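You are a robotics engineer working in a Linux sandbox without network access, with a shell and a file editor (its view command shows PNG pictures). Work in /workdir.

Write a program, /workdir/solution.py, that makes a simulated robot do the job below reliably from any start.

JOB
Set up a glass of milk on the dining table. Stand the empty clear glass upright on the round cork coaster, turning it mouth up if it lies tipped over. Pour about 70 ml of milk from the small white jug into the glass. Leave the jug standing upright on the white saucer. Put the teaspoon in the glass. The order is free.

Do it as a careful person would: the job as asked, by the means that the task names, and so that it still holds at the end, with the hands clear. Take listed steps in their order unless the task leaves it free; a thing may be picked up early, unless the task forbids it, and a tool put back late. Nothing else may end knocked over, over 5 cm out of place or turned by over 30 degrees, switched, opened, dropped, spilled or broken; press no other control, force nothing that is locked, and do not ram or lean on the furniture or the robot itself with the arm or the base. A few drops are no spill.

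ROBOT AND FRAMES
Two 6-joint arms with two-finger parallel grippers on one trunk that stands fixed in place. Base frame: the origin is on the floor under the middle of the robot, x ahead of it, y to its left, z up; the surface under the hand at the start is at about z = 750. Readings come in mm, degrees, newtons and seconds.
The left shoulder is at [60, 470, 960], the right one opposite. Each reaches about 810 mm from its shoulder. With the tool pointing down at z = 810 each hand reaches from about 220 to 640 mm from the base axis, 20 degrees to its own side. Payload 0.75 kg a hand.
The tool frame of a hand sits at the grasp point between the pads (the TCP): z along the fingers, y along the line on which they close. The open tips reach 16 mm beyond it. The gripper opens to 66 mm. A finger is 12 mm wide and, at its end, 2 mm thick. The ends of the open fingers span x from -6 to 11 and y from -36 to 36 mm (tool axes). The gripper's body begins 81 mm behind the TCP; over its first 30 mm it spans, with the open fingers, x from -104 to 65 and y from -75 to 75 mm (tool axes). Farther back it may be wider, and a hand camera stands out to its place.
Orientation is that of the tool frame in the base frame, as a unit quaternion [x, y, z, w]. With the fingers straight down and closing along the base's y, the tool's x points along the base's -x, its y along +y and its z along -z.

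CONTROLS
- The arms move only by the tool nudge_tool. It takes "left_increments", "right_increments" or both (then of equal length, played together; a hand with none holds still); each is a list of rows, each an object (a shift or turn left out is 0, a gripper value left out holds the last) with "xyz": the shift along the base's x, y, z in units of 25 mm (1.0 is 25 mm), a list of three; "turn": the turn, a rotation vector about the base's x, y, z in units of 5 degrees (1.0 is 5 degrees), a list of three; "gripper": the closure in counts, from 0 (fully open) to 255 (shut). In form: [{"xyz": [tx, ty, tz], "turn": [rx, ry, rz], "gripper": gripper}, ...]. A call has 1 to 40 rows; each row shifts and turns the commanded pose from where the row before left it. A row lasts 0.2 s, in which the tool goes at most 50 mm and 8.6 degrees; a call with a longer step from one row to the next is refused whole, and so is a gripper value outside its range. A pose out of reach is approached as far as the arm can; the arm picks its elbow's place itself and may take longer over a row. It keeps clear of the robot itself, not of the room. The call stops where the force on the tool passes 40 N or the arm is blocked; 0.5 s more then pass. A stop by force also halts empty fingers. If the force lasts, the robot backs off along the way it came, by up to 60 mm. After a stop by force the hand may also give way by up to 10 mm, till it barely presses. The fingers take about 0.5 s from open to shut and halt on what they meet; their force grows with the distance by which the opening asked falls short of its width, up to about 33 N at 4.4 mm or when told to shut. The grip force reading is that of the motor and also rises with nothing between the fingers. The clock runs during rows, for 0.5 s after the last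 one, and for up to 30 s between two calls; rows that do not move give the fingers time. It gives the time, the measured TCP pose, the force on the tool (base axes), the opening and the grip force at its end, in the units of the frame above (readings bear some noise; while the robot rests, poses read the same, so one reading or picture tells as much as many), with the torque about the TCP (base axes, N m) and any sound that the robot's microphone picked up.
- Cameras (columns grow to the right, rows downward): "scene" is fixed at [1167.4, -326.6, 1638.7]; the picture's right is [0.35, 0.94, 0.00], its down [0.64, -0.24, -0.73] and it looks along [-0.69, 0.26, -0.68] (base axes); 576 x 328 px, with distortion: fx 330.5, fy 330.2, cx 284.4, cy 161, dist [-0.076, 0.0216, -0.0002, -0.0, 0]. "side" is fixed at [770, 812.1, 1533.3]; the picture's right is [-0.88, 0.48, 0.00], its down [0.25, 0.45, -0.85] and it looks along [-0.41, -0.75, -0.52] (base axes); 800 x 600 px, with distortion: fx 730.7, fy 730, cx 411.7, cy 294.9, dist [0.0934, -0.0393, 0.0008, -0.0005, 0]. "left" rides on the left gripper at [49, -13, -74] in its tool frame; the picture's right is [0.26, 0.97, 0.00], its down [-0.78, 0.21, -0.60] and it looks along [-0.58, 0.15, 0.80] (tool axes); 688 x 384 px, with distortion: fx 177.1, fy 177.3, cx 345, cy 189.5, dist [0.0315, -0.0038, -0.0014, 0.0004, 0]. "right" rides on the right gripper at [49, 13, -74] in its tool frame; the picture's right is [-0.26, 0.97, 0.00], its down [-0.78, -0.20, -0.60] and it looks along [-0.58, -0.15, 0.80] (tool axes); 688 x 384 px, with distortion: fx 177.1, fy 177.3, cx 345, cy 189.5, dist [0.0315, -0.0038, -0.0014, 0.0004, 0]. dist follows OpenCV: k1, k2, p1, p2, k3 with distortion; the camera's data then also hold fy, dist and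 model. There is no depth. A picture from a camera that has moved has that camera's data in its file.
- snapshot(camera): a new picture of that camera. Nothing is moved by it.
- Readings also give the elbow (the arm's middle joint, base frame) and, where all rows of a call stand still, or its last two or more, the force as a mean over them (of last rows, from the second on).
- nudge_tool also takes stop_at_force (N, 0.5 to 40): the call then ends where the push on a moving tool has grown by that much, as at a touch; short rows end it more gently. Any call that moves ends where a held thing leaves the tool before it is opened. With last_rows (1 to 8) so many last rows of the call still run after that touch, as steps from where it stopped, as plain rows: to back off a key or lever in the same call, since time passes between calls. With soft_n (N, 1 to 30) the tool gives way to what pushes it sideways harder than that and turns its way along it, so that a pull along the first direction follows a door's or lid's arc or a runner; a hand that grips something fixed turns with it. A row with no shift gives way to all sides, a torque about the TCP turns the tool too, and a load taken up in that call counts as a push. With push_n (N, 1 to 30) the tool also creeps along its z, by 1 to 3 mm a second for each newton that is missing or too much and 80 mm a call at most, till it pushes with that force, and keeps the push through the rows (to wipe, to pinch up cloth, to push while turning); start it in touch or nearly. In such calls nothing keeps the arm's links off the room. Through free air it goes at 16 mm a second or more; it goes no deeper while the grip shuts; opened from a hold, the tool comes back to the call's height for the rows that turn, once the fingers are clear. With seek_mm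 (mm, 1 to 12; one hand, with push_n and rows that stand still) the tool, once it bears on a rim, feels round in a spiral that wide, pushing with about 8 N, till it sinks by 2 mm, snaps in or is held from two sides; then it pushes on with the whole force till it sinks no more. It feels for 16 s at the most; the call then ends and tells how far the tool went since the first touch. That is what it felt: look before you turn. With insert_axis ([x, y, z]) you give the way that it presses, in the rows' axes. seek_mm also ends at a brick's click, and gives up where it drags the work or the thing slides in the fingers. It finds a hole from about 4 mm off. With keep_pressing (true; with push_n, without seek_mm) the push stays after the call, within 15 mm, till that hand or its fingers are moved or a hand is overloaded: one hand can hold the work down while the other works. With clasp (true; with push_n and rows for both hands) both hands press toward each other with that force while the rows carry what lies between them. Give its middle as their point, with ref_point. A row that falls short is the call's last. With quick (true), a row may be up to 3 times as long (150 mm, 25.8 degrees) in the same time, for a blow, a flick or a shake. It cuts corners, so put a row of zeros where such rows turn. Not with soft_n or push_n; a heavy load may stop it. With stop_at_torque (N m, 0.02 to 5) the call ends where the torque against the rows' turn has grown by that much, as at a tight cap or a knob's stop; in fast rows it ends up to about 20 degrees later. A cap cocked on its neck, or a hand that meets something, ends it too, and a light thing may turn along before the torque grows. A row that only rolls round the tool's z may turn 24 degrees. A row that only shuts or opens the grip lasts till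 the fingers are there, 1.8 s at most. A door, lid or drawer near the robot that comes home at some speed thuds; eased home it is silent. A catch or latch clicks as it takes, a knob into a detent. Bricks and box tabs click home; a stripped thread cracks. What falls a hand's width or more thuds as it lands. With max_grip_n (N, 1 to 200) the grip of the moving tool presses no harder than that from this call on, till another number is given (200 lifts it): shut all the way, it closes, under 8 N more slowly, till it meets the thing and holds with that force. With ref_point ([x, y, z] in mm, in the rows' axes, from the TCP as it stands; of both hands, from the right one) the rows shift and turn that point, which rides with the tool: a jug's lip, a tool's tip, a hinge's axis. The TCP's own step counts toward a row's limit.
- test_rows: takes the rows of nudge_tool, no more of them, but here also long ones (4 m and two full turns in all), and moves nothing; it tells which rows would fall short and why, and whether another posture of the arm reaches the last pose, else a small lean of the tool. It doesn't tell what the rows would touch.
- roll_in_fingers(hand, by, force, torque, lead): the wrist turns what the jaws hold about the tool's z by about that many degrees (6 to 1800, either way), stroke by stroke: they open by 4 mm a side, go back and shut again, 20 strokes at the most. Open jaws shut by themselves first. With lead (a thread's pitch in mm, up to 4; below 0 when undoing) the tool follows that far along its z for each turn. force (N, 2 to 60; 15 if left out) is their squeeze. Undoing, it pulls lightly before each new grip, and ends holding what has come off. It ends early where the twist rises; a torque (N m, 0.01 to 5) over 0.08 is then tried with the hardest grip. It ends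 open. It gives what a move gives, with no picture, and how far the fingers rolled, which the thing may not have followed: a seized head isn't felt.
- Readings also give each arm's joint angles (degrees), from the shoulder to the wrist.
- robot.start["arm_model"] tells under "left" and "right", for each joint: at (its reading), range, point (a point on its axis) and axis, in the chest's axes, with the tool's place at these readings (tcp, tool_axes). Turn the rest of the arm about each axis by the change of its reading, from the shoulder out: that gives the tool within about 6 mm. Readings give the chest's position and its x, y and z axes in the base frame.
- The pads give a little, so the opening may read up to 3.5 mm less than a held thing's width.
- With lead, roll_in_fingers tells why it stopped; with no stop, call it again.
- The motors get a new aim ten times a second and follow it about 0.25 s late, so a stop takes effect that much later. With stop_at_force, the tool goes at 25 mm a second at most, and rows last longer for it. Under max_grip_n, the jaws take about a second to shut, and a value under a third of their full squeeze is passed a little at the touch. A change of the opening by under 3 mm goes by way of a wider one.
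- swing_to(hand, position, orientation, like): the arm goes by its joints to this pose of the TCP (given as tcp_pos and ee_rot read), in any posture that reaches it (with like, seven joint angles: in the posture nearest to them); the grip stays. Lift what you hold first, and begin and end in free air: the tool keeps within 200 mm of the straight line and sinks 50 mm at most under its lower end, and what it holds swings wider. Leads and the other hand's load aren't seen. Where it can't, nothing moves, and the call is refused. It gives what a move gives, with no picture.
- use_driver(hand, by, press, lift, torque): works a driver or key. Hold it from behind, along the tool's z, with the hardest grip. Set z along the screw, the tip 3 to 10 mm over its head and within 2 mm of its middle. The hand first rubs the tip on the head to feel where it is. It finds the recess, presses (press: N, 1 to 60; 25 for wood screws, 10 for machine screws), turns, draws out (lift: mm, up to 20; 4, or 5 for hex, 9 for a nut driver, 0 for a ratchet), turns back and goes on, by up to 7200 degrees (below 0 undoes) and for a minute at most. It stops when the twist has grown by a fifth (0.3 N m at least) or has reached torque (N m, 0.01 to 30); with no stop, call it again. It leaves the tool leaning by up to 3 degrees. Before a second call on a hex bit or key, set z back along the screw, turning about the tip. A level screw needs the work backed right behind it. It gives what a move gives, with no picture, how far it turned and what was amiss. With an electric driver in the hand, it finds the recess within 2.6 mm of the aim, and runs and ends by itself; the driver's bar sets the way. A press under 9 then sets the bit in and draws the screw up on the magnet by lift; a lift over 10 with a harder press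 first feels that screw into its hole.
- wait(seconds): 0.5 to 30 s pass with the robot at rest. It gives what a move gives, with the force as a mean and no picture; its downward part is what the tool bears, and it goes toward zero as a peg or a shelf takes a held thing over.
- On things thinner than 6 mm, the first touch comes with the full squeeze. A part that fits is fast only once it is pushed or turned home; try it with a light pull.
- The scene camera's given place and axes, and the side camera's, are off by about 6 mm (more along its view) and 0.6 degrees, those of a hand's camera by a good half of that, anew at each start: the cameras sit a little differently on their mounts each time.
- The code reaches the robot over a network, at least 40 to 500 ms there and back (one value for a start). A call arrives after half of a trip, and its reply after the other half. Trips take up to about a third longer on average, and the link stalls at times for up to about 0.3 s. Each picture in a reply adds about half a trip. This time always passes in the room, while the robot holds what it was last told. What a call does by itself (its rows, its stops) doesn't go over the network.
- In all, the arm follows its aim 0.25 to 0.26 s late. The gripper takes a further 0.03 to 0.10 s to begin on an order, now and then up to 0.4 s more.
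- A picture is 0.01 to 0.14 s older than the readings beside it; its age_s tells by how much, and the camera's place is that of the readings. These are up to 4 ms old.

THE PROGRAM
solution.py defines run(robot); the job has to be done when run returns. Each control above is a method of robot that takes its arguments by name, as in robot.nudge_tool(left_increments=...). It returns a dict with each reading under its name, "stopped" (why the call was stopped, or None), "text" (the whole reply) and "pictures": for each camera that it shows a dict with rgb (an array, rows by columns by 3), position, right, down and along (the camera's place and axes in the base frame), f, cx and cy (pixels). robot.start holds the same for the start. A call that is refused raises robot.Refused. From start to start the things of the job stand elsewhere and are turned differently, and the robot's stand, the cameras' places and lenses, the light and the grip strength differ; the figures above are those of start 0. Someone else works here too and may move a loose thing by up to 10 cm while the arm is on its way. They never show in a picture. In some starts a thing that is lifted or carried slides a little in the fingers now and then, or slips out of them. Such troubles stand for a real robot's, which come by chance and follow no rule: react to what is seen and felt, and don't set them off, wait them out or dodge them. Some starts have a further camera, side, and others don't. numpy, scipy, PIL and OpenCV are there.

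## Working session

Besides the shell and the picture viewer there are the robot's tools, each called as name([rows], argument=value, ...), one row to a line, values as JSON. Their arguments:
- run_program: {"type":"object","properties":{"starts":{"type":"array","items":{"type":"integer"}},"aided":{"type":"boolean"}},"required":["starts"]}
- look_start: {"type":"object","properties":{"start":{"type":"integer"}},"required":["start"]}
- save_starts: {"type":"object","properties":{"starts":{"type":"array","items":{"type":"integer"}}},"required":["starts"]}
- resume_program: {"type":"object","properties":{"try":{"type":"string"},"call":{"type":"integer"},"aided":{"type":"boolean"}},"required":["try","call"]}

Start 0 reads:
time_s: 0.0
left_tcp_pos: [300.2, 470.5, 1171.6]
left_ee_rot: [0.0, 1.0, 0.0, -0.003]
left_wrist_force: [0.1, 0.1, 0.7]
left_ft_torque: [0.04, -0.02, -0.01]
left_gripper_width: 66.1
left_grasp_force: 0.0
left_joint angles: [-0.1, -18.4, 0.0, 87.3, 0.0, 111.5, -0.2]
left_elbow: [21.7, 469.1, 1261.0]
right_tcp_pos: [291.0, -202.9, 1174.0]
right_ee_rot: [0.0, 1.0, -0.004, -0.003]
right_wrist_force: [0.5, 0.9, 0.2]
right_ft_torque: [0.01, 0.01, 0.02]
right_gripper_width: 66.2
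right_grasp_force: 0.0
right_joint angles: [49.2, 3.9, 0.0, 62.8, -0.1, 114.0, 49.1]
right_elbow: [111.0, -409.6, 1254.7]
chest position: [-0.1, -0.1, 959.9]
chest axes: [[1.0, 0.0, 0.0], [0.0, 1.0, 0.0], [0.0, 0.0, 1.0]]
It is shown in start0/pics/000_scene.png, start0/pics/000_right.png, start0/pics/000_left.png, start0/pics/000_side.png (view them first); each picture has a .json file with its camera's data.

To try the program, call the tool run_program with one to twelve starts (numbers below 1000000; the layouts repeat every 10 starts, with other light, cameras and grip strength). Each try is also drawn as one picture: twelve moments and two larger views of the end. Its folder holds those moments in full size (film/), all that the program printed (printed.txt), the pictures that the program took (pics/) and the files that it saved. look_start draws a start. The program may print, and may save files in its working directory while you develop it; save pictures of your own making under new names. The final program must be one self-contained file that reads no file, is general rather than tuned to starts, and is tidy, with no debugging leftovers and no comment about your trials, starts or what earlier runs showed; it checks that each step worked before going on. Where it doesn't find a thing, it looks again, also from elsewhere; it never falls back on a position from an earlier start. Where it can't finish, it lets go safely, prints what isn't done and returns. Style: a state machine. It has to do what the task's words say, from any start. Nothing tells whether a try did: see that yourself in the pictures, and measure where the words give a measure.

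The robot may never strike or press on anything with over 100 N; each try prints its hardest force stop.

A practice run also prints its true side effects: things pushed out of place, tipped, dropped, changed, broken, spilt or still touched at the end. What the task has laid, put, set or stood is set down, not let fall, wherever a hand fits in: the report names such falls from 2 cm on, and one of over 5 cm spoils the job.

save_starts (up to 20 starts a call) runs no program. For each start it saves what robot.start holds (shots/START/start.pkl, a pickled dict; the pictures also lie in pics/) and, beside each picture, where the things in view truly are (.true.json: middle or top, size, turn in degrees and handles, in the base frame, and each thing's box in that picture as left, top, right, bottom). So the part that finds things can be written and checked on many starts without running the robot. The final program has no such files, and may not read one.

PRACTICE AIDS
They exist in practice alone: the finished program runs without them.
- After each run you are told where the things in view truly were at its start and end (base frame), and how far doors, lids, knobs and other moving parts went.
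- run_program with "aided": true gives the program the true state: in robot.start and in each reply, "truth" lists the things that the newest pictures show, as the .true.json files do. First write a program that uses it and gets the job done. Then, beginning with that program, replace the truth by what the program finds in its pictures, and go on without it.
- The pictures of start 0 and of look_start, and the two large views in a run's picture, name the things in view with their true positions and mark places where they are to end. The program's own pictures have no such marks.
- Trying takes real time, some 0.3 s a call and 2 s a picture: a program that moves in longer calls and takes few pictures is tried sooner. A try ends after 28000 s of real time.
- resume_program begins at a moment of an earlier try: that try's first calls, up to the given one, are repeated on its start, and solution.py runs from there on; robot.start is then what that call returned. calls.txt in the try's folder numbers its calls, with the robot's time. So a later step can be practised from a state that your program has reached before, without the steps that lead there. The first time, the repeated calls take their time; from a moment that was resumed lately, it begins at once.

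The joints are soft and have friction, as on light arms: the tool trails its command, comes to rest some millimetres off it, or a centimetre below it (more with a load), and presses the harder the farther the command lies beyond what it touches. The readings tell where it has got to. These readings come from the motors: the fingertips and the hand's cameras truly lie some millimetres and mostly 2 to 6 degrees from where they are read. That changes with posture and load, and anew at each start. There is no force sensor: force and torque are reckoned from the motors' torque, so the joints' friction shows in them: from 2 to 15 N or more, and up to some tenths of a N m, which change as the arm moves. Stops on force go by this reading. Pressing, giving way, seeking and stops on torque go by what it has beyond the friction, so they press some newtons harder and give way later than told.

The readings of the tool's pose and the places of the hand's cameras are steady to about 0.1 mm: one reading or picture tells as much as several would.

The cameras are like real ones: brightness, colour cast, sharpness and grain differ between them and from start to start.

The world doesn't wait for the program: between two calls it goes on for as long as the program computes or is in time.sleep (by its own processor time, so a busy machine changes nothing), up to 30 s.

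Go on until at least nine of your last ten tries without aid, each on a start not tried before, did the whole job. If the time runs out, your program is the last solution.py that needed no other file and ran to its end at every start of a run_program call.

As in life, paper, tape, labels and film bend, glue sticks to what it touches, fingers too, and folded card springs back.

```bash
cd /workdir; ls -laR . | head -60; nproc; free -g; python3 -c "import numpy, scipy, cv2, sys; print(sys.version, numpy.__version__, scipy.__version__, cv2.__version__)"; pip list 2>/dev/null
```

```text
.:
total 16
drwxr-xr-x  4 agent agent 4096 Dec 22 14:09 .
drwxr-xr-x 22 root  root  4096 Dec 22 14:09 ..
drwxr-xr-x  2 agent agent 4096 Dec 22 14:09 pics
drwxr-xr-x  3 agent agent 4096 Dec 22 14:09 start0

./pics:
total 8
drwxr-xr-x 2 agent agent 4096 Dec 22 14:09 .
drwxr-xr-x 4 agent agent 4096 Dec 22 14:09 ..

./start0:
total 12
drwxr-xr-x 3 agent agent 4096 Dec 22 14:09 .
drwxr-xr-x 4 agent agent 4096 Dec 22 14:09 ..
drwxr-xr-x 2 agent agent 4096 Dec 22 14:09 pics

./start0/pics:
total 1388
drwxr-xr-x 2 agent agent   4096 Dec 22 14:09 .
drwxr-xr-x 3 agent agent   4096 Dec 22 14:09 ..
-rw-r--r-- 1 agent agent    275 Jan  1  1970 000_left.json
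-rw-r--r-- 1 agent agent 291540 Jan  1  1970 000_left.png
-rw-r--r-- 1 agent agent    278 Jan  1  1970 000_right.json
-rw-r--r-- 1 agent agent 302361 Jan  1  1970 000_right.png
-rw-r--r-- 1 agent agent    272 Jan  1  1970 000_scene.json
-rw-r--r-- 1 agent agent 231718 Jan  1  1970 000_scene.png
-rw-r--r-- 1 agent agent    275 Jan  1  1970 000_side.json
-rw-r--r-- 1 agent agent 563817 Jan  1  1970 000_side.png
2
               total        used        free      shared  buff/cache   available
Mem:               3           0           3           0           0           3
Swap:              0           0           0
3.13.15 (main, Aug  5 2026, 12:25:43) [GCC 15.3.0] 2.3.5 1.16.1 4.12.0
```

View /workdir/start0/pics/000_scene.png

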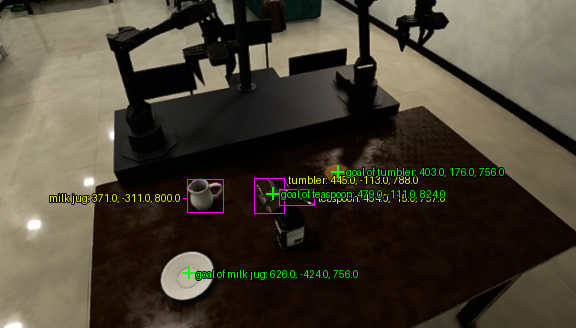

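View /workdir/start0/pics/000_side.png

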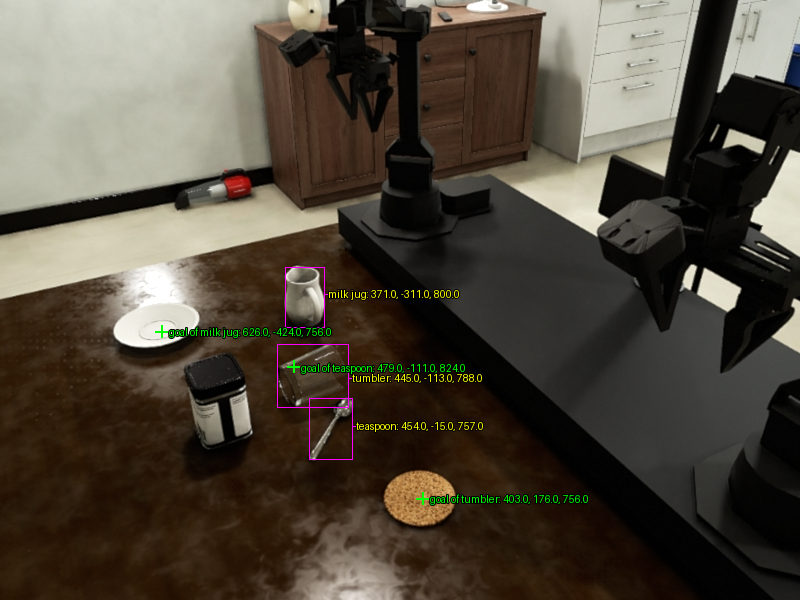

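View /workdir/start0/pics/000_left.png

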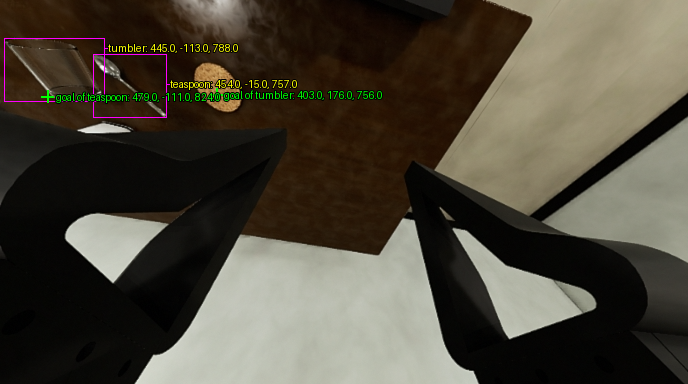

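View /workdir/start0/pics/000_right.png

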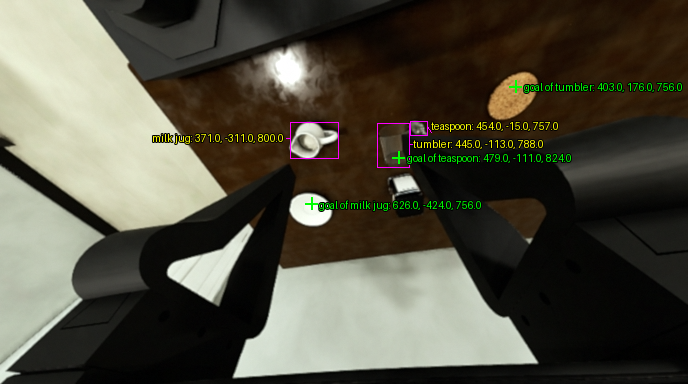

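save_starts(starts=[0,1,2,3,4,5,6,7,8,9,10,11,12,13,14,15,16,17,18,19])

```text
shots/0: start.pkl, pics/000_scene.true.json, pics/000_right.true.json, pics/000_left.true.json, pics/000_side.true.json
shots/1: start.pkl, pics/000_scene.true.json, pics/000_right.true.json, pics/000_left.true.json, pics/000_side.true.json
shots/2: start.pkl, pics/000_scene.true.json, pics/000_right.true.json, pics/000_left.true.json, pics/000_side.true.json
shots/3: start.pkl, pics/000_scene.true.json, pics/000_right.true.json, pics/000_left.true.json, pics/000_side.true.json
shots/4: start.pkl, pics/000_scene.true.json, pics/000_right.true.json, pics/000_left.true.json, pics/000_side.true.json
shots/5: start.pkl, pics/000_scene.true.json, pics/000_right.true.json, pics/000_left.true.json, pics/000_side.true.json
shots/6: start.pkl, pics/000_scene.true.json, pics/000_right.true.json, pics/000_left.true.json, pics/000_side.true.json
shots/7: start.pkl, pics/000_scene.true.json, pics/000_right.true.json, pics/000_left.true.json, pics/000_side.true.json
shots/8: start.pkl, pics/000_scene.true.json, pics/000_right.true.json, pics/000_left.true.json, pics/000_side.true.json
shots/9: start.pkl, pics/000_scene.true.json, pics/000_right.true.json, pics/000_left.true.json, pics/000_side.true.json
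shots/10: start.pkl, pics/000_scene.true.json, pics/000_right.true.json, pics/000_left.true.json, pics/000_side.true.json
shots/11: start.pkl, pics/000_scene.true.json, pics/000_right.true.json, pics/000_left.true.json, pics/000_side.true.json
shots/12: start.pkl, pics/000_scene.true.json, pics/000_right.true.json, pics/000_left.true.json, pics/000_side.true.json
shots/13: start.pkl, pics/000_scene.true.json, pics/000_right.true.json, pics/000_left.true.json, pics/000_side.true.json
shots/14: start.pkl, pics/000_scene.true.json, pics/000_right.true.json, pics/000_left.true.json, pics/000_side.true.json
shots/15: start.pkl, pics/000_scene.true.json, pics/000_right.true.json, pics/000_left.true.json, pics/000_side.true.json
shots/16: start.pkl, pics/000_scene.true.json, pics/000_right.true.json, pics/000_left.true.json, pics/000_side.true.json
shots/17: start.pkl, pics/000_scene.true.json, pics/000_right.true.json, pics/000_left.true.json, pics/000_side.true.json
shots/18: start.pkl, pics/000_scene.true.json, pics/000_right.true.json, pics/000_left.true.json, pics/000_side.true.json
shots/19: start.pkl, pics/000_scene.true.json, pics/000_right.true.json, pics/000_left.true.json, pics/000_side.true.json
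```

```bash
cd /workdir; cat start0/pics/*.json; ls -R shots | head -40
```

```text
{"position": [251.4, 457.4, 1245.8], "right": [-0.2553, 0.9669, 0.0019], "down": [0.7805, 0.2049, 0.5907], "along": [0.5708, 0.1523, -0.8069], "f": 177.1, "cx": 345.0, "cy": 189.5, "fy": 177.3, "dist": [0.0315, -0.0038, -0.0014, 0.0004, 0], "model": "radial", "age_s": 0.047}{"position": [243.4, -190.2, 1249.8], "right": [0.2561, 0.9666, -0.0103], "down": [0.7796, -0.2003, 0.5933], "along": [0.5714, -0.1601, -0.8049], "f": 177.1, "cx": 345.0, "cy": 189.5, "fy": 177.3, "dist": [0.0315, -0.0038, -0.0014, 0.0004, 0], "model": "radial", "age_s": 0.051}{"position": [1167.4, -326.6, 1638.7], "right": [0.3519, 0.936, 0.0], "down": [0.6374, -0.2397, -0.7323], "along": [-0.6855, 0.2577, -0.6809], "f": 330.5, "cx": 284.4, "cy": 161.0, "fy": 330.2, "dist": [-0.076, 0.0216, -0.0002, -0.0, 0], "model": "radial", "age_s": 0.032}{"position": [770.0, 812.1, 1533.3], "right": [-0.8759, 0.4824, 0.0], "down": [0.2504, 0.4546, -0.8548], "along": [-0.4124, -0.7488, -0.5189], "f": 730.7, "cx": 411.7, "cy": 294.9, "fy": 730.0, "dist": [0.0934, -0.0393, 0.0008, -0.0005, 0], "model": "radial", "age_s": 0.056}shots:
0
1
10
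11
12
13
14
15
16
17
18
19
2
3
4
5
6
7
8
9

shots/0:
pics
start.pkl

shots/0/pics:
000_left.json
000_left.png
000_left.true.json
000_right.json
000_right.png
000_right.true.json
000_scene.json
000_scene.png
000_scene.true.json
000_side.json
000_side.png
000_side.true.json
```

```bash
cd /workdir; cat shots/0/pics/000_scene.true.json; echo; python3 -c "
import pickle, pprint
s=pickle.load(open('shots/0/start.pkl','rb'))
for k,v in s.items():
    if k=='pictures':
        for c,p in v.items(): print(c,{a:(b if a!='rgb' else b.shape) for a,b in p.items()})
    else:
        print(k); pprint.pprint(v,width=160,compact=True)
"
```

```text
{"time_s": 0.0, "things": [{"name": "tumbler", "centre": [445.0, -113.0, 788.0], "size": [80.0, 78.0, 92.0], "yaw": -71.0, "tilt": 87, "foot_top_z": [739.0, 836.0], "box": [254, 178, 284, 213]}, {"name": "coaster", "top": [403.0, 176.0, 756.0], "size": [80.0, 80.0], "yaw": -98.0}, {"name": "milk jug", "centre": [371.0, -311.0, 800.0], "size": [115.0, 75.0, 100.0], "yaw": 88.0, "tilt": 0, "foot_top_z": [750.0, 850.0], "handles": [[372.0, -258.0, 814.0]], "box": [187, 179, 223, 212]}, {"name": "saucer", "top": [626.0, -424.0, 756.0], "size": [70.0, 70.0], "yaw": 64.0}, {"name": "teaspoon", "centre": [454.0, -15.0, 757.0], "size": [140.0, 29.0, 14.0], "yaw": -138.0, "tilt": 18, "foot_top_z": [746.0, 769.0], "handles": [[469.0, -2.0, 757.0]], "box": [279, 189, 314, 205]}]}
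stopped
None
text
('time_s: 0.0\n'
 'left_tcp_pos: [300.2, 470.5, 1171.6]\n'
 'left_ee_rot: [0.0, 1.0, 0.0, -0.003]\n'
 'left_wrist_force: [0.1, 0.1, 0.7]\n'
 'left_ft_torque: [0.04, -0.02, -0.01]\n'
 'left_gripper_width: 66.1\n'
 'left_grasp_force: 0.0\n'
 'left_joint angles: [-0.1, -18.4, 0.0, 87.3, 0.0, 111.5, -0.2]\n'
 'left_elbow: [21.7, 469.1, 1261.0]\n'
 'right_tcp_pos: [291.0, -202.9, 1174.0]\n'
 'right_ee_rot: [0.0, 1.0, -0.004, -0.003]\n'
 'right_wrist_force: [0.5, 0.9, 0.2]\n'
 'right_ft_torque: [0.01, 0.01, 0.02]\n'
 'right_gripper_width: 66.2\n'
 'right_grasp_force: 0.0\n'
 'right_joint angles: [49.2, 3.9, 0.0, 62.8, -0.1, 114.0, 49.1]\n'
 'right_elbow: [111.0, -409.6, 1254.7]\n'
 'chest position: [-0.1, -0.1, 959.9]\n'
 'chest axes: [[1.0, 0.0, 0.0], [0.0, 1.0, 0.0], [0.0, 0.0, 1.0]]')
time_s
0.0
left_tcp_pos
[300.2, 470.5, 1171.6]
left_ee_rot
[0.0, 1.0, 0.0, -0.003]
left_wrist_force
[0.1, 0.1, 0.7]
left_ft_torque
[0.04, -0.02, -0.01]
left_gripper_width
66.1
left_grasp_force
0.0
left_joint angles
[-0.1, -18.4, 0.0, 87.3, 0.0, 111.5, -0.2]
left_elbow
[21.7, 469.1, 1261.0]
right_tcp_pos
[291.0, -202.9, 1174.0]
right_ee_rot
[0.0, 1.0, -0.004, -0.003]
right_wrist_force
[0.5, 0.9, 0.2]
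right_ft_torque
[0.01, 0.01, 0.02]
right_gripper_width
66.2
right_grasp_force
0.0
right_joint angles
[49.2, 3.9, 0.0, 62.8, -0.1, 114.0, 49.1]
right_elbow
[111.0, -409.6, 1254.7]
chest position
[-0.1, -0.1, 959.9]
chest axes
[[1.0, 0.0, 0.0], [0.0, 1.0, 0.0], [0.0, 0.0, 1.0]]
scene {'position': array([1167.4, -326.6, 1638.7]), 'right': array([0.3519, 0.936 , 0.    ]), 'down': array([ 0.6374, -0.2397, -0.7323]), 'along': array([-0.6855,  0.2577, -0.6809]), 'f': 330.5, 'cx': 284.4, 'cy': 161.0, 'fy': 330.2, 'dist': array([-0.076 ,  0.0216, -0.0002, -0.    ,  0.    ]), 'model': 'radial', 'age_s': 0.032, 'rgb': (328, 576, 3)}
right {'position': array([ 243.4, -190.2, 1249.8]), 'right': array([ 0.2561,  0.9666, -0.0103]), 'down': array([ 0.7796, -0.2003,  0.5933]), 'along': array([ 0.5714, -0.1601, -0.8049]), 'f': 177.1, 'cx': 345.0, 'cy': 189.5, 'fy': 177.3, 'dist': array([ 0.0315, -0.0038, -0.0014,  0.0004,  0.    ]), 'model': 'radial', 'age_s': 0.051, 'rgb': (384, 688, 3)}
left {'position': array([ 251.4,  457.4, 1245.8]), 'right': array([-0.2553,  0.9669,  0.0019]), 'down': array([0.7805, 0.2049, 0.5907]), 'along': array([ 0.5708,  0.1523, -0.8069]), 'f': 177.1, 'cx': 345.0, 'cy': 189.5, 'fy': 177.3, 'dist': array([ 0.0315, -0.0038, -0.0014,  0.0004,  0.    ]), 'model': 'radial', 'age_s': 0.047, 'rgb': (384, 688, 3)}
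side {'position': array([ 770. ,  812.1, 1533.3]), 'right': array([-0.8759,  0.4824,  0.    ]), 'down': array([ 0.2504,  0.4546, -0.8548]), 'along': array([-0.4124, -0.7488, -0.5189]), 'f': 730.7, 'cx': 411.7, 'cy': 294.9, 'fy': 730.0, 'dist': array([ 0.0934, -0.0393,  0.0008, -0.0005,  0.    ]), 'model': 'radial', 'age_s': 0.056, 'rgb': (600, 800, 3)}
arm_model
{'left': {'at': [-0.14, -18.4, 0.0, 87.3, 0.03, 111.54, -0.18],
          'axis': [[0.0, 0.0, -1.0], [-0.0024, 1.0, 0.0], [0.0, 0.0, 0.0], [-0.0024, 1.0, 0.0], [-0.933, -0.0022, -0.36], [-0.0022, 1.0, -0.0004],
                   [0.0077, 0.0005, 1.0]],
          'point': [[60.0, 470.0, -48.1], [60.0, 470.0, 0.0], [60.0, 470.0, 0.0], [21.8, 469.9, 303.5], [208.4, 470.4, 375.5], [301.7, 470.6, 411.5],
                    [300.9, 470.5, 306.7]],
          'range': [[-175.0, 175.0], [-104.0, 70.0], [0.0, 0.0], [2.0, 178.0], [-175.0, 175.0], [-105.0, 126.0], [-175.0, 175.0]],
          'slides': [False, False, False, False, False, False, False],
          'tcp': [300.2, 470.5, 211.7],
          'tool_axes': [[-1.0, 0.0001, 0.0069], [0.0001, 1.0, -0.0005], [-0.0069, -0.0005, -1.0]]},
 'right': {'at': [49.2, 3.91, 0.0, 62.8, -0.05, 113.95, 49.12],
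           'axis': [[0.0, 0.0, 1.0], [-0.757, 0.6535, 0.0], [0.0, 0.0, 0.0], [-0.757, 0.6535, 0.0], [0.6002, 0.6953, 0.3954], [-0.7567, 0.6537, -0.0008],
                    [-0.0069, -0.0093, -0.9999]],
           'point': [[60.0, -470.0, -48.0], [60.0, -470.0, 0.0], [60.0, -470.0, 0.0], [112.2, -409.5, 295.2], [232.2, -270.5, 374.3], [292.3, -200.9, 413.9],
                     [291.5, -201.9, 309.1]],
           'range': [[-175.0, 175.0], [-104.0, 70.0], [0.0, 0.0], [2.0, 178.0], [-175.0, 175.0], [-105.0, 126.0], [-175.0, 175.0]],
           'slides': [False, False, False, False, False, False, False],
           'tcp': [291.0, -202.8, 214.1],
           'tool_axes': [[-1.0, -0.0002, 0.0061], [-0.0003, 1.0, -0.0093], [-0.0061, -0.0093, -0.9999]]}}
```

```bash
cd /workdir; python3 -c "
import json,pickle,glob
for i in range(20):
    s=pickle.load(open(f'shots/{i}/start.pkl','rb'))
    print('---',i,list(s['pictures']), s['left_tcp_pos'], s['right_tcp_pos'], s['chest position'] if 'chest position' in s else '')
    for c in ['scene','side']:
        if c in s['pictures']:
            p=s['pictures'][c]; print('  ',c,p['position'],p['along'],p['f'],p['rgb'].shape)
    t=json.load(open(f'shots/{i}/pics/000_scene.true.json'))
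    print(json.dumps(t)[:1500])
" | head -150
```

```text
--- 0 ['scene', 'right', 'left', 'side'] [300.2, 470.5, 1171.6] [291.0, -202.9, 1174.0] [-0.1, -0.1, 959.9]
   scene [1167.4 -326.6 1638.7] [-0.6855  0.2577 -0.6809] 330.5 (328, 576, 3)
   side [ 770.   812.1 1533.3] [-0.4124 -0.7488 -0.5189] 730.7 (600, 800, 3)
{"time_s": 0.0, "things": [{"name": "tumbler", "centre": [445.0, -113.0, 788.0], "size": [80.0, 78.0, 92.0], "yaw": -71.0, "tilt": 87, "foot_top_z": [739.0, 836.0], "box": [254, 178, 284, 213]}, {"name": "coaster", "top": [403.0, 176.0, 756.0], "size": [80.0, 80.0], "yaw": -98.0}, {"name": "milk jug", "centre": [371.0, -311.0, 800.0], "size": [115.0, 75.0, 100.0], "yaw": 88.0, "tilt": 0, "foot_top_z": [750.0, 850.0], "handles": [[372.0, -258.0, 814.0]], "box": [187, 179, 223, 212]}, {"name": "saucer", "top": [626.0, -424.0, 756.0], "size": [70.0, 70.0], "yaw": 64.0}, {"name": "teaspoon", "centre": [454.0, -15.0, 757.0], "size": [140.0, 29.0, 14.0], "yaw": -138.0, "tilt": 18, "foot_top_z": [746.0, 769.0], "handles": [[469.0, -2.0, 757.0]], "box": [279, 189, 314, 205]}]}
--- 1 ['scene', 'right', 'left', 'side'] [300.3, 470.4, 1172.1] [306.2, -179.4, 1174.1] [-0.0, -0.0, 960.2]
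   scene [ 811.1 -299.3 1828.2] [-0.4235  0.298  -0.8555] 317.8 (328, 576, 3)
   side [ 800.5  676.8 2110.9] [-0.3271 -0.4553 -0.828 ] 803.8 (600, 800, 3)
{"time_s": 0.0, "things": [{"name": "tumbler", "centre": [479.0, -86.0, 788.0], "size": [80.0, 78.0, 92.0], "yaw": 82.0, "tilt": 87, "foot_top_z": [734.0, 841.0], "box": [261, 202, 294, 236]}, {"name": "coaster", "top": [339.0, 80.0, 756.0], "size": [80.0, 80.0], "yaw": 164.0}, {"name": "milk jug", "centre": [319.0, -188.0, 800.0], "size": [115.0, 75.0, 100.0], "yaw": 7.0, "tilt": 0, "foot_top_z": [750.0, 850.0], "handles": [[372.0, -181.0, 814.0]], "box": [214, 180, 239, 209]}, {"name": "saucer", "top": [542.0, -344.0, 756.0], "size": [70.0, 70.0], "yaw": -27.0}, {"name": "teaspoon", "centre": [466.0, 147.0, 757.0], "size": [140.0, 29.0, 14.0], "yaw": -60.0, "tilt": 0, "foot_top_z": [750.0, 764.0], "handles": [[456.0, 164.0, 757.0]], "box": [319, 172, 335, 202]}, {"name": "lid", "centre": [600.0, -100.0, 857.0], "size": [82.0, 82.0, 18.0], "yaw": 0.0, "tilt": 0, "foot_top_z": [848.0, 866.0], "box": [281, 229, 312, 260]}]}
--- 2 ['scene', 'right', 'left', 'side'] [300.5, 470.2, 1170.4] [261.4, -126.9, 1173.7] [-0.0, -0.1, 960.0]
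   scene [1055.   518.4 1594.2] [-0.6769 -0.447  -0.5848] 408.8 (328, 576, 3)
   side [1044.3 -387.2 1593.6] [-0.6064  0.3967 -0.6892] 564.9 (600, 800, 3)
{"time_s": 0.0, "things": [{"name": "tumbler", "centre": [482.0, -103.0, 787.0], "size": [80.0, 78.0, 92.0], "yaw": -64.0, "tilt": 87, "foot_top_z": [741.0, 834.0], "box": [198, 203, 238, 245]}, {"name": "coaster", "top": [304.0, 41.0, 756.0], "size": [80.0, 80.0], "yaw": -82.0}, {"name": "milk jug", "centre": [399.0, -157.0, 800.0], "size": [115.0, 75.0, 100.0], "yaw": 133.0, "tilt": 0, "foot_top_z": [750.0, 850.0], "handles": [[363.0, -118.0, 814.0]], "box": [199, 178, 239, 214]}, {"name": "saucer", "top": [651.0, -286.0, 756.0], "size": [70.0, 70.0], "yaw": -92.0}, {"name": "teaspoon", "centre": [441.0, 163.0, 757.0], "size": [140.0, 29.0, 14.0], "yaw": 112.0, "tilt": 0, "foot_top_z": [750.0, 764.0], "handles": [[448.0, 145.0, 757.0]], "box": [279, 258, 332, 268]}]}
--- 3 ['scene', 'right', 'left', 'side'] [300.7, 470.4, 1168.6] [297.5, -192.2, 1174.2] [-0.0, -0.1, 960.0]
   scene [ 731.3  621.9 1754.6] [-0.3787 -0.5612 -0.7359] 419.2 (328, 576, 3)
   side [ 726.2 -470.8 1754.2] [-0.3527  0.468  -0.8103] 519.9 (600, 800, 3)
{"time_s": 0.0, "things": [{"name": "tumbler", "centre": [479.0, -86.0, 788.0], "size": [80.0, 78.0, 92.0], "yaw": 82.0, "tilt": 87, "foot_top_z": [734.0, 841.0], "box": [203, 183, 244, 220]}, {"name": "coaster", "top": [298.0, -36.0, 756.0], "size": [80.0, 80.0], "yaw": -55.0}, {"name": "milk jug", "centre": [463.0, -225.0, 800.0], "size": [115.0, 75.0, 100.0], "yaw": 91.0, "tilt": 0, "foot_top_z": [750.0, 850.0], "handles": [[462.0, -172.0, 814.0]], "box": [190, 144, 215, 180]}, {"name": "saucer", "top": [627.0, -268.0, 756.0], "size": [70.0, 70.0], "yaw": 115.0}, {"name": "teaspoon", "centre":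 [563.0, 28.0, 757.0], "size": [140.0, 29.0, 14.0], "yaw": 136.0, "tilt": 0, "foot_top_z": [750.0, 764.0], "handles": [[577.0, 15.0, 757.0]], "box": [192, 246, 241, 258]}, {"name": "lid", "centre": [600.0, -100.0, 857.0], "size": [82.0, 82.0, 18.0], "yaw": 0.0, "tilt": 0, "foot_top_z": [848.0, 866.0], "box": [159, 187, 195, 220]}, {"name": "coaster", "centre": [298.0, -36.0, 753.0], "size": [100.0, 100.0, 6.0], "yaw": -55.0, "tilt": 0, "foot_top_z": [750.0, 756.0], "box": [268, 180, 301, 207]}]}
--- 4 ['scene', 'right', 'left', 'side'] [300.1, 470.0, 1170.6] [287.0, -207.6, 1174.7] [0.1, 0.0, 960.1]
   scene [ 624.9  677.6 1729.6] [-0.293  -0.6291 -0.72  ] 406.7 (328, 576, 3)
   side [1060.6  -10.7 1729.4] [-0.6676  0.0164 -0.7443] 624.7 (600, 800, 3)
{"time_s": 0.0, "things": [{"name": "tumbler", "centre": [479.0, -86.0, 788.0], "size": [80.0, 78.0, 92.0], "yaw": 82.0, "tilt": 87, "foot_top_z": [734.0, 841.0], "box": [207, 182, 244, 215]}, {"name": "coaster", "top": [313.0, -30.0, 756.0], "size": [80.0, 80.0], "yaw": 45.0}, {"name": "milk jug", "centre": [311.0, -177.0, 800.0], "size": [115.0, 75.0, 100.0], "yaw": 97.0, "tilt": 0, "foot_top_z": [750.0, 850.0], "handles": [[304.0, -124.0, 814.0]], "box": [251, 138, 275, 172]}, {"name": "saucer", "top": [536.0, -406.0, 756.0], "size": [70.0, 70.0], "yaw": 51.0}, {"name": "teaspoon", "centre": [443.0, 161.0, 757.0], "size": [140.0, 29.0, 14.0], "yaw": -173.0, "tilt": 0, "foot_top_z": [750.0, 764.0], "handles": [[462.0, 163.0, 757.0]], "box": [246, 253, 291, 282]}]}
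--- 5 ['scene', 'right', 'left', 'side'] [300.1, 470.1, 1170.5] [269.4, -229.7, 1174.6] [-0.0, -0.1, 960.0]
   scene [1092.2  298.1 1643.1] [-0.6881 -0.2042 -0.6963] 337.1 (328, 576, 3)
   side [ 751.2 -808.7 1924.2] [-0.2403  0.5789 -0.7792] 803.8 (600, 800, 3)
{"time_s": 0.0, "things": [{"name": "tumbler", "centre": [474.0, -131.0, 788.0], "size": [80.0, 78.0, 92.0], "yaw": -80.0, "tilt": 87, "foot_top_z": [729.0, 846.0], "box": [199, 179, 229, 214]}, {"name": "coaster", "top": [368.0, -33.0, 756.0], "size": [80.0, 80.0], "yaw": 39.0}, {"name": "milk jug", "centre": [377.0, -324.0, 800.0], "size": [115.0, 75.0, 100.0], "yaw": 1.0, "tilt": 0, "foot_top_z": [750.0, 850.0], "handles": [[430.0, -323.0, 814.0]], "box": [165, 143, 189, 175]}, {"name": "saucer", "top": [576.0, -279.0, 756.0], "size": [70.0, 70.0], "yaw": 137.0}, {"name": "teaspoon", "centre": [632.0, 109.0, 757.0], "size": [140.0, 29.0, 14.0], "yaw": -177.0, "tilt": 0, "foot_top_z": [750.0, 764.0], "handles": [[651.0, 110.0, 757.0]], "box": [258, 242, 275, 285]}]}
--- 6 ['scene', 'right', 'left', 'side'] [301.2, 470.2, 1169.8] [301.4, -187.1, 1173.7] [0.1, 0.0, 960.0]
   scene [ 750.1  428.6 1784.8] [-0.3447 -0.4411 -0.8286] 399.5 (328, 576, 3)
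   side [ 727.8 -342.9 1784.7] [-0.3946  0.3626 -0.8443] 568.6 (600, 800, 3)
{"time_s": 0.0, "things": [{"name": "tumbler", "centre": [479.0, -86.0, 788.0], "size": [80.0, 78.0, 92.0], "yaw": 82.0, "tilt": 87, "foot_top_z": [734.0, 841.0], "box": [234, 170, 275, 209]}, {"name": "coaster", "top": [338.0, 3.0, 756.0], "size": [80.0, 80.0], "yaw": -60.0}, {"name": "milk jug", "centre": [362.0, -296.0, 800.0], "size": [115.0, 75.0, 100.0], "yaw": 108.0, "tilt": 0, "foot_top_z": [750.0, 850.0], "handles": [[346.0, -245.0, 814.0]], "box": [228, 103, 260, 137]}, {"name": "saucer", "top": [543.0, -270.0, 756.0], "size": [70.0, 70.0], "yaw": -91.0}, {"name": "teaspoon", "centre": [578.0, 70.0, 757.0], "size": [140.0, 29.0, 14.0], "yaw": 74.0, "tilt": 0, "foot_top_z": [750.0, 764.0], "handles": [[573.0, 51.0, 757.0]], "box": [250, 233, 271, 277]}, {"name": "lid", "centre": [600.0, -100.0, 857.0], "size": [82.0, 82.0, 18.0], "yaw": 0.0, "tilt": 0, "foot_top_z": [848.0, 866.0], "box": [195, 181, 231, 215]}]}
--- 7 ['scene', 'right', 'left', 'side'] [300.6, 470.4, 1170.1] [306.3, -178.9, 1174.1] [-0.0, 0.0, 960.0]
   scene [ 868.2  426.  1748.1] [-0.432  -0.4162 -0.8001] 340.7 (328, 576, 3)
   side [1124.4 -410.3 2006.6] [-0.5272  0.2887 -0.7992] 775.7 (600, 800, 3)
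{"time_s": 0.0, "things": [{"name": "tumbler", "centre": [479.0, -86.0, 788.0], "size": [80.0, 78.0, 92.0], "yaw": 82.0, "tilt": 87, "foot_top_z": [734.0, 841.0], "box": [237, 162, 272, 196]}, {"name": "coaster", "top": [251.0, 135.0, 756.0], "size": [80.0, 80.0], "yaw": -67.0}, {"name": "milk jug", "centre": [412.0, -349.0, 800.0], "size": [115.0, 75.0, 100.0], "yaw": -83.0, "tilt": 0, "foot_top_z": [750.0, 850.0], "handles": [[418.0, -402.0, 814.0]], "box": [206, 113, 233, 143]}, {"name": "saucer", "top": [652.0, -283.0, 756.0], "size": [70.0, 70.0], "yaw": -114.0}, {"name": "teaspoon", "centre": [635.0, 123.0, 757.0], "size": [140.0, 29.0, 14.0], "yaw": 157.0, "tilt": 0, "foot_top_z": [750.0, 764.0], "handles": [[653.0, 116.0, 757.0]], "box": [243, 245, 287, 267]}, {"name": "lid", "centre": [600.0, -100.0, 857.0], "size": [82.0, 82.0, 18.0], "yaw": 0.0, "tilt": 0, "foot_top_z": [848.0, 866.0], "box": [205, 174, 237, 203]}]}
--- 8 ['scene', 'right', 'left', 'side'] [300.4, 470.4, 1169.5] [298.0, -192.0, 1173.7] [0.1, 0.2, 960.0]
   scene [ 993.9  678.6 1526.8] [-0.5959 -0.6087 -0.5238] 378.4 (328, 576, 3)
   side [ 428.8 -679.8 1791.8] [-2.000e-04  5.232e-01 -8.522e-01] 671.1 (600, 800, 3)
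{"time_s": 0.0, "things": [{"name": "tumbler", "centre": [479.0, -86.0, 788.0], "size": [80.0, 78.0, 92.0], "yaw": 82.0, "tilt": 87, "foot_top_z": [734.0, 841.0], "box": [209, 198, 248, 234]}, {"name": "coaster", "top": [319.0, 170.0, 756.0], "size": [80.0, 80.0], "yaw": -96.0}, {"name": "milk jug", "centre": [319.0, -273.0, 800.0], "size": [115.0, 75.0, 100.0], "yaw": -84.0, "tilt": 0, "foot_top_z": [750.0, 850.0], "handles": [[325.0, -326.0, 814.0]], "box": [219, 155, 245, 187]}, {"name": "saucer", "top": [664.0, -396.0, 756.0], "size": [70.0, 70.0], "yaw": -123.0}, {"name": "teaspoon", "centre": [473.0, 184.0, 757.0], "size": [140.0, 29.0, 14.0], "yaw": 81.0, "tilt": 0, "foot_top_z": [750.0, 764.0], "handles": [[470.0, 165.0, 757.0]], "box": [277, 256, 309, 287]}, {"name": "lid", "centre": [600.0, -100.0, 857.0], "size": [82.0, 82.0, 18.0], "yaw": 0.0, "tilt": 0, "foot_top_z": [848.0, 866.0], "box": [171, 201, 206, 228]}]}
--- 9 ['scene', 'right', 'left', 'side'] [300.9, 470.1, 1170.6] [283.6, -212.5, 1174.1] [-0.1, 0.0, 960.0]
   scene [1076.   434.8 1600.5] [-0.6815 -0.3581 -0.6382] 356.1 (328, 576, 3)
   side [  557.8 -1136.7  1794.8] [-0.124   0.7361 -0.6654] 783.4 (600, 800, 3)
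{"time_s": 0.0, "things": [{"name": "tumbler", "centre": [479.0, -86.0, 788.0], "size": [80.0, 78.0, 92.0], "yaw": 82.0, "tilt": 87, "foot_top_z": [734.0, 841.0], "box": [212, 184, 246, 221]}, {"name": "coaster", "top": [367.0, -23.0, 756.0], "size": [80.0, 80.0], "yaw": -134.0}, {"name": "milk jug", "centre": [309.0, -271.0, 800.0], "size": [115.0, 75.0, 100.0], "yaw": -12.0, "tilt": 0, "foot_top_z": [750.0, 850.0], "handles": [[361.0, -282.0, 814.0]], "box": [199, 135, 227, 166]}, {"name": "saucer", "top": [498.0, -466.0, 756.0], "size": [70.0, 70.0], "yaw": 81.0}, {"name": "teaspoon", "centre": [571.0, 181.0, 757.0], "size": [140.0, 29.0, 14.0], "yaw": -78.0, "tilt": 0, "foot_top_z": [750.0, 764.0], "handles": [[567.0, 200.0, 757.0]], "box": [265, 256, 314, 272]}]}
--- 10 ['scene', 'right', 'left', 'side'] [300.1, 470.6, 1171.9] [280.7, -216.8, 1174.6] [0.1, 0.2, 960.2]
   scene [ 833.4 -510.7 1810. ] [-0.3986  0.415  -0.8179] 278.3 (328, 576, 3)
   side [ 483.6  654.2 1810.3] [-0.111  -0.6216 -0.7754] 776.7 (600, 800, 3)
{"time_s": 0.0, "things": [{"name": "tumbler", "centre": [445.0, -113.0, 788.0], "size": [80.0, 78.0, 92.0], "yaw": -71.0, "tilt": 87, "foot_top_z": [739.0, 836.0], "box": [266, 178, 294, 205]}, {"name": "coaster", "top": [403.0, 176.0, 756.0], "size": [80.0, 80.0], "yaw": -98.0}, {"name": "milk jug", "centre": [371.0, -311.0, 800.0], "size": [115.0, 75.0, 100.0], "yaw": 88.0, "tilt": 0, "foot_top_z": [750.0, 850.0], "handles": [[372.0, -258.0, 814.0]], "box": [217, 198, 243, 225]}, {"name": "saucer", "top": [626.0, -424.0, 756.0], "size": [70.0, 70.0], "yaw": 64.0}, {"name": "teaspoon", "centre": [454.0, -15.0, 757.0], "size": [140.0, 29.0, 14.0], "yaw": -138.0, "tilt": 18, "foot_top_z": [746.0, 769.0], "handles": [[469.0, -2.0, 757.0]], "box": [282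, 180, 313, 185]}]}
--- 11 ['scene', 'right', 'left', 'side'] [300.4, 470.3, 1172.2] [309.0, -175.2, 1174.1] [0.0, -0.0, 960.0]
   scene [  13.4  650.4 1730.6] [ 0.3853 -0.6253 -0.6786] 367.7 (328, 576, 3)
   side [ 936.7  768.  1977.8] [-0.4341 -0.5206 -0.7352] 803.8 (600, 800, 3)
{"time_s": 0.0, "things": [{"name": "tumbler", "centre": [479.0, -86.0, 788.0], "size": [80.0, 78.0, 92.0], "yaw": 82.0, "tilt": 87, "foot_top_z": [734.0, 841.0], "box": [263, 176, 297, 206]}, {"name": "coaster", "top": [339.0, 80.0, 756.0], "size": [80.0, 80.0], "yaw": 164.0}, {"name": "milk jug", "centre": [319.0, -188.0, 800.0], "size": [115.0, 75.0, 100.0], "yaw": 7.0, "tilt": 0, "foot_top_z": [750.0, 850.0], "handles": [[372.0, -181.0, 814.0]], "box": [319, 172, 351, 204]}, {"name": "saucer", "top": [542.0, -344.0, 756.0], "size": [70.0, 70.0], "yaw": -27.0}, {"name": "teaspoon", "centre": [466.0, 147.0, 757.0], "size": [140.0, 29.0, 14.0], "yaw": -60.0, "tilt": 0, "foot_top_z": [750.0, 764.0], "handles": [[456.0, 164.0, 757.0]], "box": [241, 226, 249, 240]}, {"name": "lid", "centre": [600.0, -100.0, 857.0], "size": [82.0, 82.0, 18.0], "yaw": 0.0, "tilt": 0, "foot_top_z": [848.0, 866.0], "box": [239, 150, 266, 172]}]}
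--- 12 ['scene', 'right', 'left', 'side'] [300.8, 470.3, 1170.5] [257.7, -134.2, 1174.2] [0.0, -0.1, 960.0]
   scene [ 954.9 -495.8 1593.8] [-0.5359  0.4893 -0.6881] 294.1 (328, 576, 3)
   side [ 941.4  656.8 1594.4] [-0.5687 -0.5765 -0.5866] 686.9 (600, 800, 3)
{"time_s": 0.0, "things": [{"name": "tumbler", "centre": [482.0, -103.0, 787.0], "size": [80.0, 78.0, 92.0], "yaw": -64.0, "tilt": 87, "foot_top_z": [741.0, 834.0], "box": [260, 188, 292, 222]}, {"name": "coaster", "top": [304.0, 41.0, 756.0], "size": [80.0, 80.0], "yaw": -82.0}, {"name": "milk jug", "centre": [399.0, -157.0, 800.0], "size": [115.0, 75.0, 100.0], "yaw": 133.0, "tilt": 0, "foot_top_z": [750.0, 850.0], "handles": [[363.0, -118.0, 814.0]], "box": [238, 180, 261, 217]}, {"name": "saucer", "top": [651.0, -286.0, 756.0], "size": [70.0, 70.0], "yaw": -92.0}, {"name": "teaspoon", "centre": [441.0, 163.0, 757.0], "size": [140.0, 29.0, 14.0], "yaw": 112.0, "tilt": 0, "foot_top_z": [750.0, 764.0], "handles": [[448.0, 145.0, 757.0]], "box": [314, 157, 328, 181]}]}
--- 13 ['scene', 'right', 'left', 'side'] [300.6, 470.6, 1168.9] [281.5, -215.0, 1174.6] [0.0, -0.0, 959.9]
   scene [ 960.2 -251.3 1731.6] [-0.5359  0.2714 -0.7994] 318.4 (328, 576, 3)
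   side [ 770.5  815.6 1523.1] [-0.4268 -0.7544 -0.4987] 764.6 (600, 800, 3)
{"time_s": 0.0, "things": [{"name": "tumbler", "centre": [479.0, -86.0, 788.0], "size": [80.0, 78.0, 92.0], "yaw": 82.0, "tilt": 87, "foot_top_z": [734.0, 841.0], "box": [244, 193, 276, 228]}, {"name": "coaster", "top": [298.0, -36.0, 756.0], "size": [80.0, 80.0], "yaw": -55.0}, {"name": "milk jug", "centre": [463.0, -225.0, 800.0], "size": [115.0, 75.0, 100.0], "yaw": 91.0, "tilt": 0, "foot_top_z": [750.0, 850.0], "handles": [[462.0, -172.0, 814.0]], "box": [197, 208, 235, 239]}, {"name": "saucer", "top": [627.0, -268.0, 756.0], "size": [70.0, 70.0], "yaw": 115.0}, {"name": "teaspoon", "centre": [563.0, 28.0, 757.0], "size": [140.0, 29.0, 14.0], "yaw": 136.0, "tilt": 0, "foot_top_z": [750.0, 764.0], "handles": [[577.0, 15.0, 757.0]], "box": [296, 203, 310, 241]}]}
--- 14 ['scene', 'right', 'left', 'side'] [300.3, 470.2, 1170.8] [288.2, -206.6, 1174.6] [-0.0, -0.1, 960.0]
   scene [ 700.8 -716.6 1631.4] [-0.3153  0.6015 -0.7341] 307.0 (328, 576, 3)
   side [ 575.7  783.1 1632.1] [-0.2379 -0.7507 -0.6164] 736.7 (600, 800, 3)
{"time_s": 0.0, "things": [{"name": "tumbler", "centre": [479.0, -86.0, 788.0], "size": [80.0, 78.0, 92.0], "yaw": 82.0, "tilt": 87, "foot_top_z": [734.0, 841.0], "box": [294, 172, 327, 202]}, {"name": "coaster", "top": [313.0, -30.0, 756.0], "size": [80.0, 80.0], "yaw": 45.0}, {"name": "milk jug", "centre": [311.0, -177.0, 800.0], "size": [115.0, 75.0, 100.0], "yaw": 97.0, "tilt": 0, "foot_top_z": [750.0, 850.0], "handles": [[304.0, -124.0, 814.0]], "box": [243, 169, 265, 204]}, {"name": "saucer", "top": [536.0, -406.0, 756.0], "size": [70.0, 70.0], "yaw": 51.0}, {"name": "teaspoon", "centre": [443.0, 161.0, 757.0], "size": [140.0, 29.0, 14.0], "yaw": -173.0, "tilt": 0, "foot_top_z":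 [750.0, 764.0], "handles": [[462.0, 163.0, 757.0]], "box": [311, 141, 344, 152]}]}
--- 15 ['scene', 'right', 'left', 'side'] [300.4, 469.8, 1170.5] [270.0, -229.5, 1174.5] [0.0, -0.0, 960.0]
   scene [1121.    40.6 1659.7] [-0.702   0.0241 -0.7118] 351.6 (328, 576, 3)
   side [ 446.8  742.2 1660. ] [-0.0251 -0.7501 -0.6608] 671.2 (600, 800, 3)
{"time_s": 0.0, "things": [{"name": "tumbler", "centre": [474.0, -131.0, 788.0], "size": [80.0, 78.0, 92.0], "yaw": -80.0, "tilt": 87, "foot_top_z": [729.0, 846.0], "box": [204, 191, 230, 225]}, {"name": "coaster", "top": [368.0, -33.0, 756.0], "size": [80.0, 80.0], "yaw": 39.0}, {"name": "milk jug", "centre": [377.0, -324.0, 800.0], "size": [115.0, 75.0, 100.0], "yaw": 1.0, "tilt": 0, "foot_top_z": [750.0, 850.0], "handles": [[430.0, -323.0, 814.0]], "box": [148, 162, 175, 198]}, {"name": "saucer", "top": [576.0, -279.0, 756.0], "size": [70.0, 70.0], "yaw": 137.0}, {"name": "teaspoon", "centre": [632.0, 109.0, 757.0], "size": [140.0, 29.0, 14.0], "yaw": -177.0, "tilt": 0, "foot_top_z": [750.0, 764.0], "handles": [[651.0, 110.0, 757.0]], "box": [291, 238, 303, 283]}]}
--- 16 ['scene', 'right', 'left', 'side'] [300.8, 470.4, 1170.9] [268.4, -231.5, 1174.5] [0.0, 0.0, 960.1]
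   scene [ 960.9  301.3 1690. ] [-0.6235 -0.2101 -0.7531] 366.6 (328, 576, 3)
   side [  345.3 -1043.7  1686.8] [ 0.0075  0.8175 -0.5758] 801.4 (600, 800, 3)
{"time_s": 0.0, "things": [{"name": "tumbler", "centre": [479.0, -86.0, 788.0], "size": [80.0, 78.0, 92.0], "yaw": 82.0, "tilt": 87, "foot_top_z": [734.0, 841.0], "box": [193, 189, 230, 230]}, {"name": "coaster", "top": [338.0, 3.0, 756.0], "size": [80.0, 80.0], "yaw": -60.0}, {"name": "milk jug", "centre": [362.0, -296.0, 800.0], "size": [115.0, 75.0, 100.0], "yaw": 108.0, "tilt": 0, "foot_top_z": [750.0, 850.0], "handles": [[346.0, -245.0, 814.0]], "box": [146, 142, 185, 176]}, {"name": "saucer", "top": [543.0, -270.0, 756.0], "size": [70.0, 70.0], "yaw": -91.0}, {"name": "teaspoon", "centre": [578.0, 70.0, 757.0], "size": [140.0, 29.0, 14.0], "yaw": 74.0, "tilt": 0, "foot_top_z": [750.0, 764.0], "handles": [[573.0, 51.0, 757.0]], "box": [229, 247, 270, 276]}]}
--- 17 ['scene', 'right', 'left', 'side'] [300.5, 470.5, 1170.3] [281.5, -214.5, 1174.5] [0.0, 0.0, 960.0]
   scene [ 882.3  291.  1798.7] [-0.4778 -0.2124 -0.8524] 343.8 (328, 576, 3)
   side [ 799.8 -358.7 1798.7] [-0.4107  0.3318 -0.8493] 534.0 (600, 800, 3)
{"time_s": 0.0, "things": [{"name": "tumbler", "centre": [479.0, -86.0, 788.0], "size": [80.0, 78.0, 92.0], "yaw": 82.0, "tilt": 87, "foot_top_z": [734.0, 841.0], "box": [212, 174, 245, 210]}, {"name": "coaster", "top": [251.0, 135.0, 756.0], "size": [80.0, 80.0], "yaw": -67.0}, {"name": "milk jug", "centre": [412.0, -349.0, 800.0], "size": [115.0, 75.0, 100.0], "yaw": -83.0, "tilt": 0, "foot_top_z": [750.0, 850.0], "handles": [[418.0, -402.0, 814.0]], "box": [155, 134, 188, 164]}, {"name": "saucer", "top": [652.0, -283.0, 756.0], "size": [70.0, 70.0], "yaw": -114.0}, {"name": "teaspoon", "centre": [635.0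, 123.0, 757.0], "size": [140.0, 29.0, 14.0], "yaw": 157.0, "tilt": 0, "foot_top_z": [750.0, 764.0], "handles": [[653.0, 116.0, 757.0]], "box": [248, 246, 283, 281]}]}
--- 18 ['scene', 'right', 'left', 'side'] [300.3, 470.4, 1169.2] [257.6, -134.2, 1173.4] [0.0, 0.0, 959.9]
   scene [1060.   484.2 1651.6] [-0.6414 -0.4317 -0.6343] 405.4 (328, 576, 3)
   side [1085.7 -425.2 1651.1] [-0.6028  0.3559 -0.7141] 561.7 (600, 800, 3)
{"time_s": 0.0, "things": [{"name": "tumbler", "centre": [479.0, -86.0, 788.0], "size": [80.0, 78.0, 92.0], "yaw": 82.0, "tilt": 87, "foot_top_z": [734.0, 841.0], "box": [218, 191, 257, 231]}, {"name": "coaster", "top": [319.0, 170.0, 756.0], "size": [80.0, 80.0], "yaw": -96.0}, {"name": "milk jug", "centre": [319.0, -273.0, 800.0], "size": [115.0, 75.0, 100.0], "yaw": -84.0, "tilt": 0, "foot_top_z": [750.0, 850.0], "handles": [[325.0, -326.0, 814.0]], "box": [208, 140, 239, 175]}, {"name": "saucer", "top": [664.0, -396.0, 756.0], "size": [70.0, 70.0], "yaw": -123.0}, {"name": "teaspoon", "centre": [473.0, 184.0, 757.0], "size": [140.0, 29.0, 14.0], "yaw": 81.0, "tilt": 0, "foot_top_z": [750.0, 764.0], "handles": [[470.0, 165.0, 757.0]], "box": [296, 246, 338, 275]}]}
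--- 19 ['scene', 'right', 'left', 'side'] [300.7, 470.2, 1170.7] [289.9, -204.1, 1174.2] [0.1, -0.0, 960.0]
   scene [ 755.9  742.8 1583. ] [-0.4296 -0.6564 -0.6201] 332.4 (328, 576, 3)
   side [ 940.1  166.1 1851.9] [-0.5142 -0.1287 -0.8479] 589.3 (600, 800, 3)
{"time_s": 0.0, "things": [{"name": "tumbler", "centre": [479.0, -86.0, 788.0], "size": [80.0, 78.0, 92.0], "yaw": 82.0, "tilt": 87, "foot_top_z": [734.0, 841.0], "box": [203, 176, 237, 206]}, {"name": "coaster", "top": [367.0, -23.0, 756.0], "size": [80.0, 80.0], "yaw": -134.0}, {"name": "milk jug", "centre": [309.0, -271.0, 800.0], "size": [115.0, 75.0, 100.0], "yaw": -12.0, "tilt": 0, "foot_top_z": [750.0, 850.0], "handles": [[361.0, -282.0, 814.0]], "box": [224, 131, 252, 160]}, {"name": "saucer", "top": [498.0, -466.0, 756.0], "size": [70.0, 70.0], "yaw": 81.0}, {"name": "teaspoon", "centre": [571.0, 181.0, 757.0], "size": [140.0, 29.0, 14.0], "yaw": -78.0, "tilt": 0, "foot_top_z": [750.0, 764.0], "handles": [[567.0, 200.0, 757.0]], "box": [216, 249, 248, 281]}]}
```

```bash
cd /workdir; mkdir -p viz; cat > mont.py <<'E'
import sys, cv2, numpy as np
def mont(files, cols, out, w=None):
    ims=[cv2.imread(f) if isinstance(f,str) else f for f in files]
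    if w: ims=[cv2.resize(i,(w,int(i.shape[0]*w/i.shape[1])),interpolation=cv2.INTER_AREA if w<i.shape[1] else cv2.INTER_CUBIC) for i in ims]
    H=max(i.shape[0] for i in ims); W=max(i.shape[1] for i in ims)
    rows=(len(ims)+cols-1)//cols
    o=np.zeros((rows*H,cols*W,3),np.uint8)
    for k,i in enumerate(ims):
        r,c=divmod(k,cols); o[r*H:r*H+i.shape[0],c*W:c*W+i.shape[1]]=i
    cv2.imwrite(out,o)
if __name__=='__main__':
    mont(sys.argv[4:],int(sys.argv[2]),sys.argv[1],int(sys.argv[3]) or None)
E
python3 mont.py viz/a.png 3 0 $(for i in 0 1 2 3 4 5 6 7 8 9 10 11; do echo shots/$i/pics/000_scene.png; done)
python3 mont.py viz/b.png 3 640 $(for i in 1 2 3 4 5 6 7 8 9; do echo shots/$i/pics/000_side.png; done)
python3 mont.py viz/c.png 3 0 $(for i in 1 2 3 4 5 6 7 8 9; do echo shots/$i/pics/000_right.png; done)
```

```text
(no output)
```

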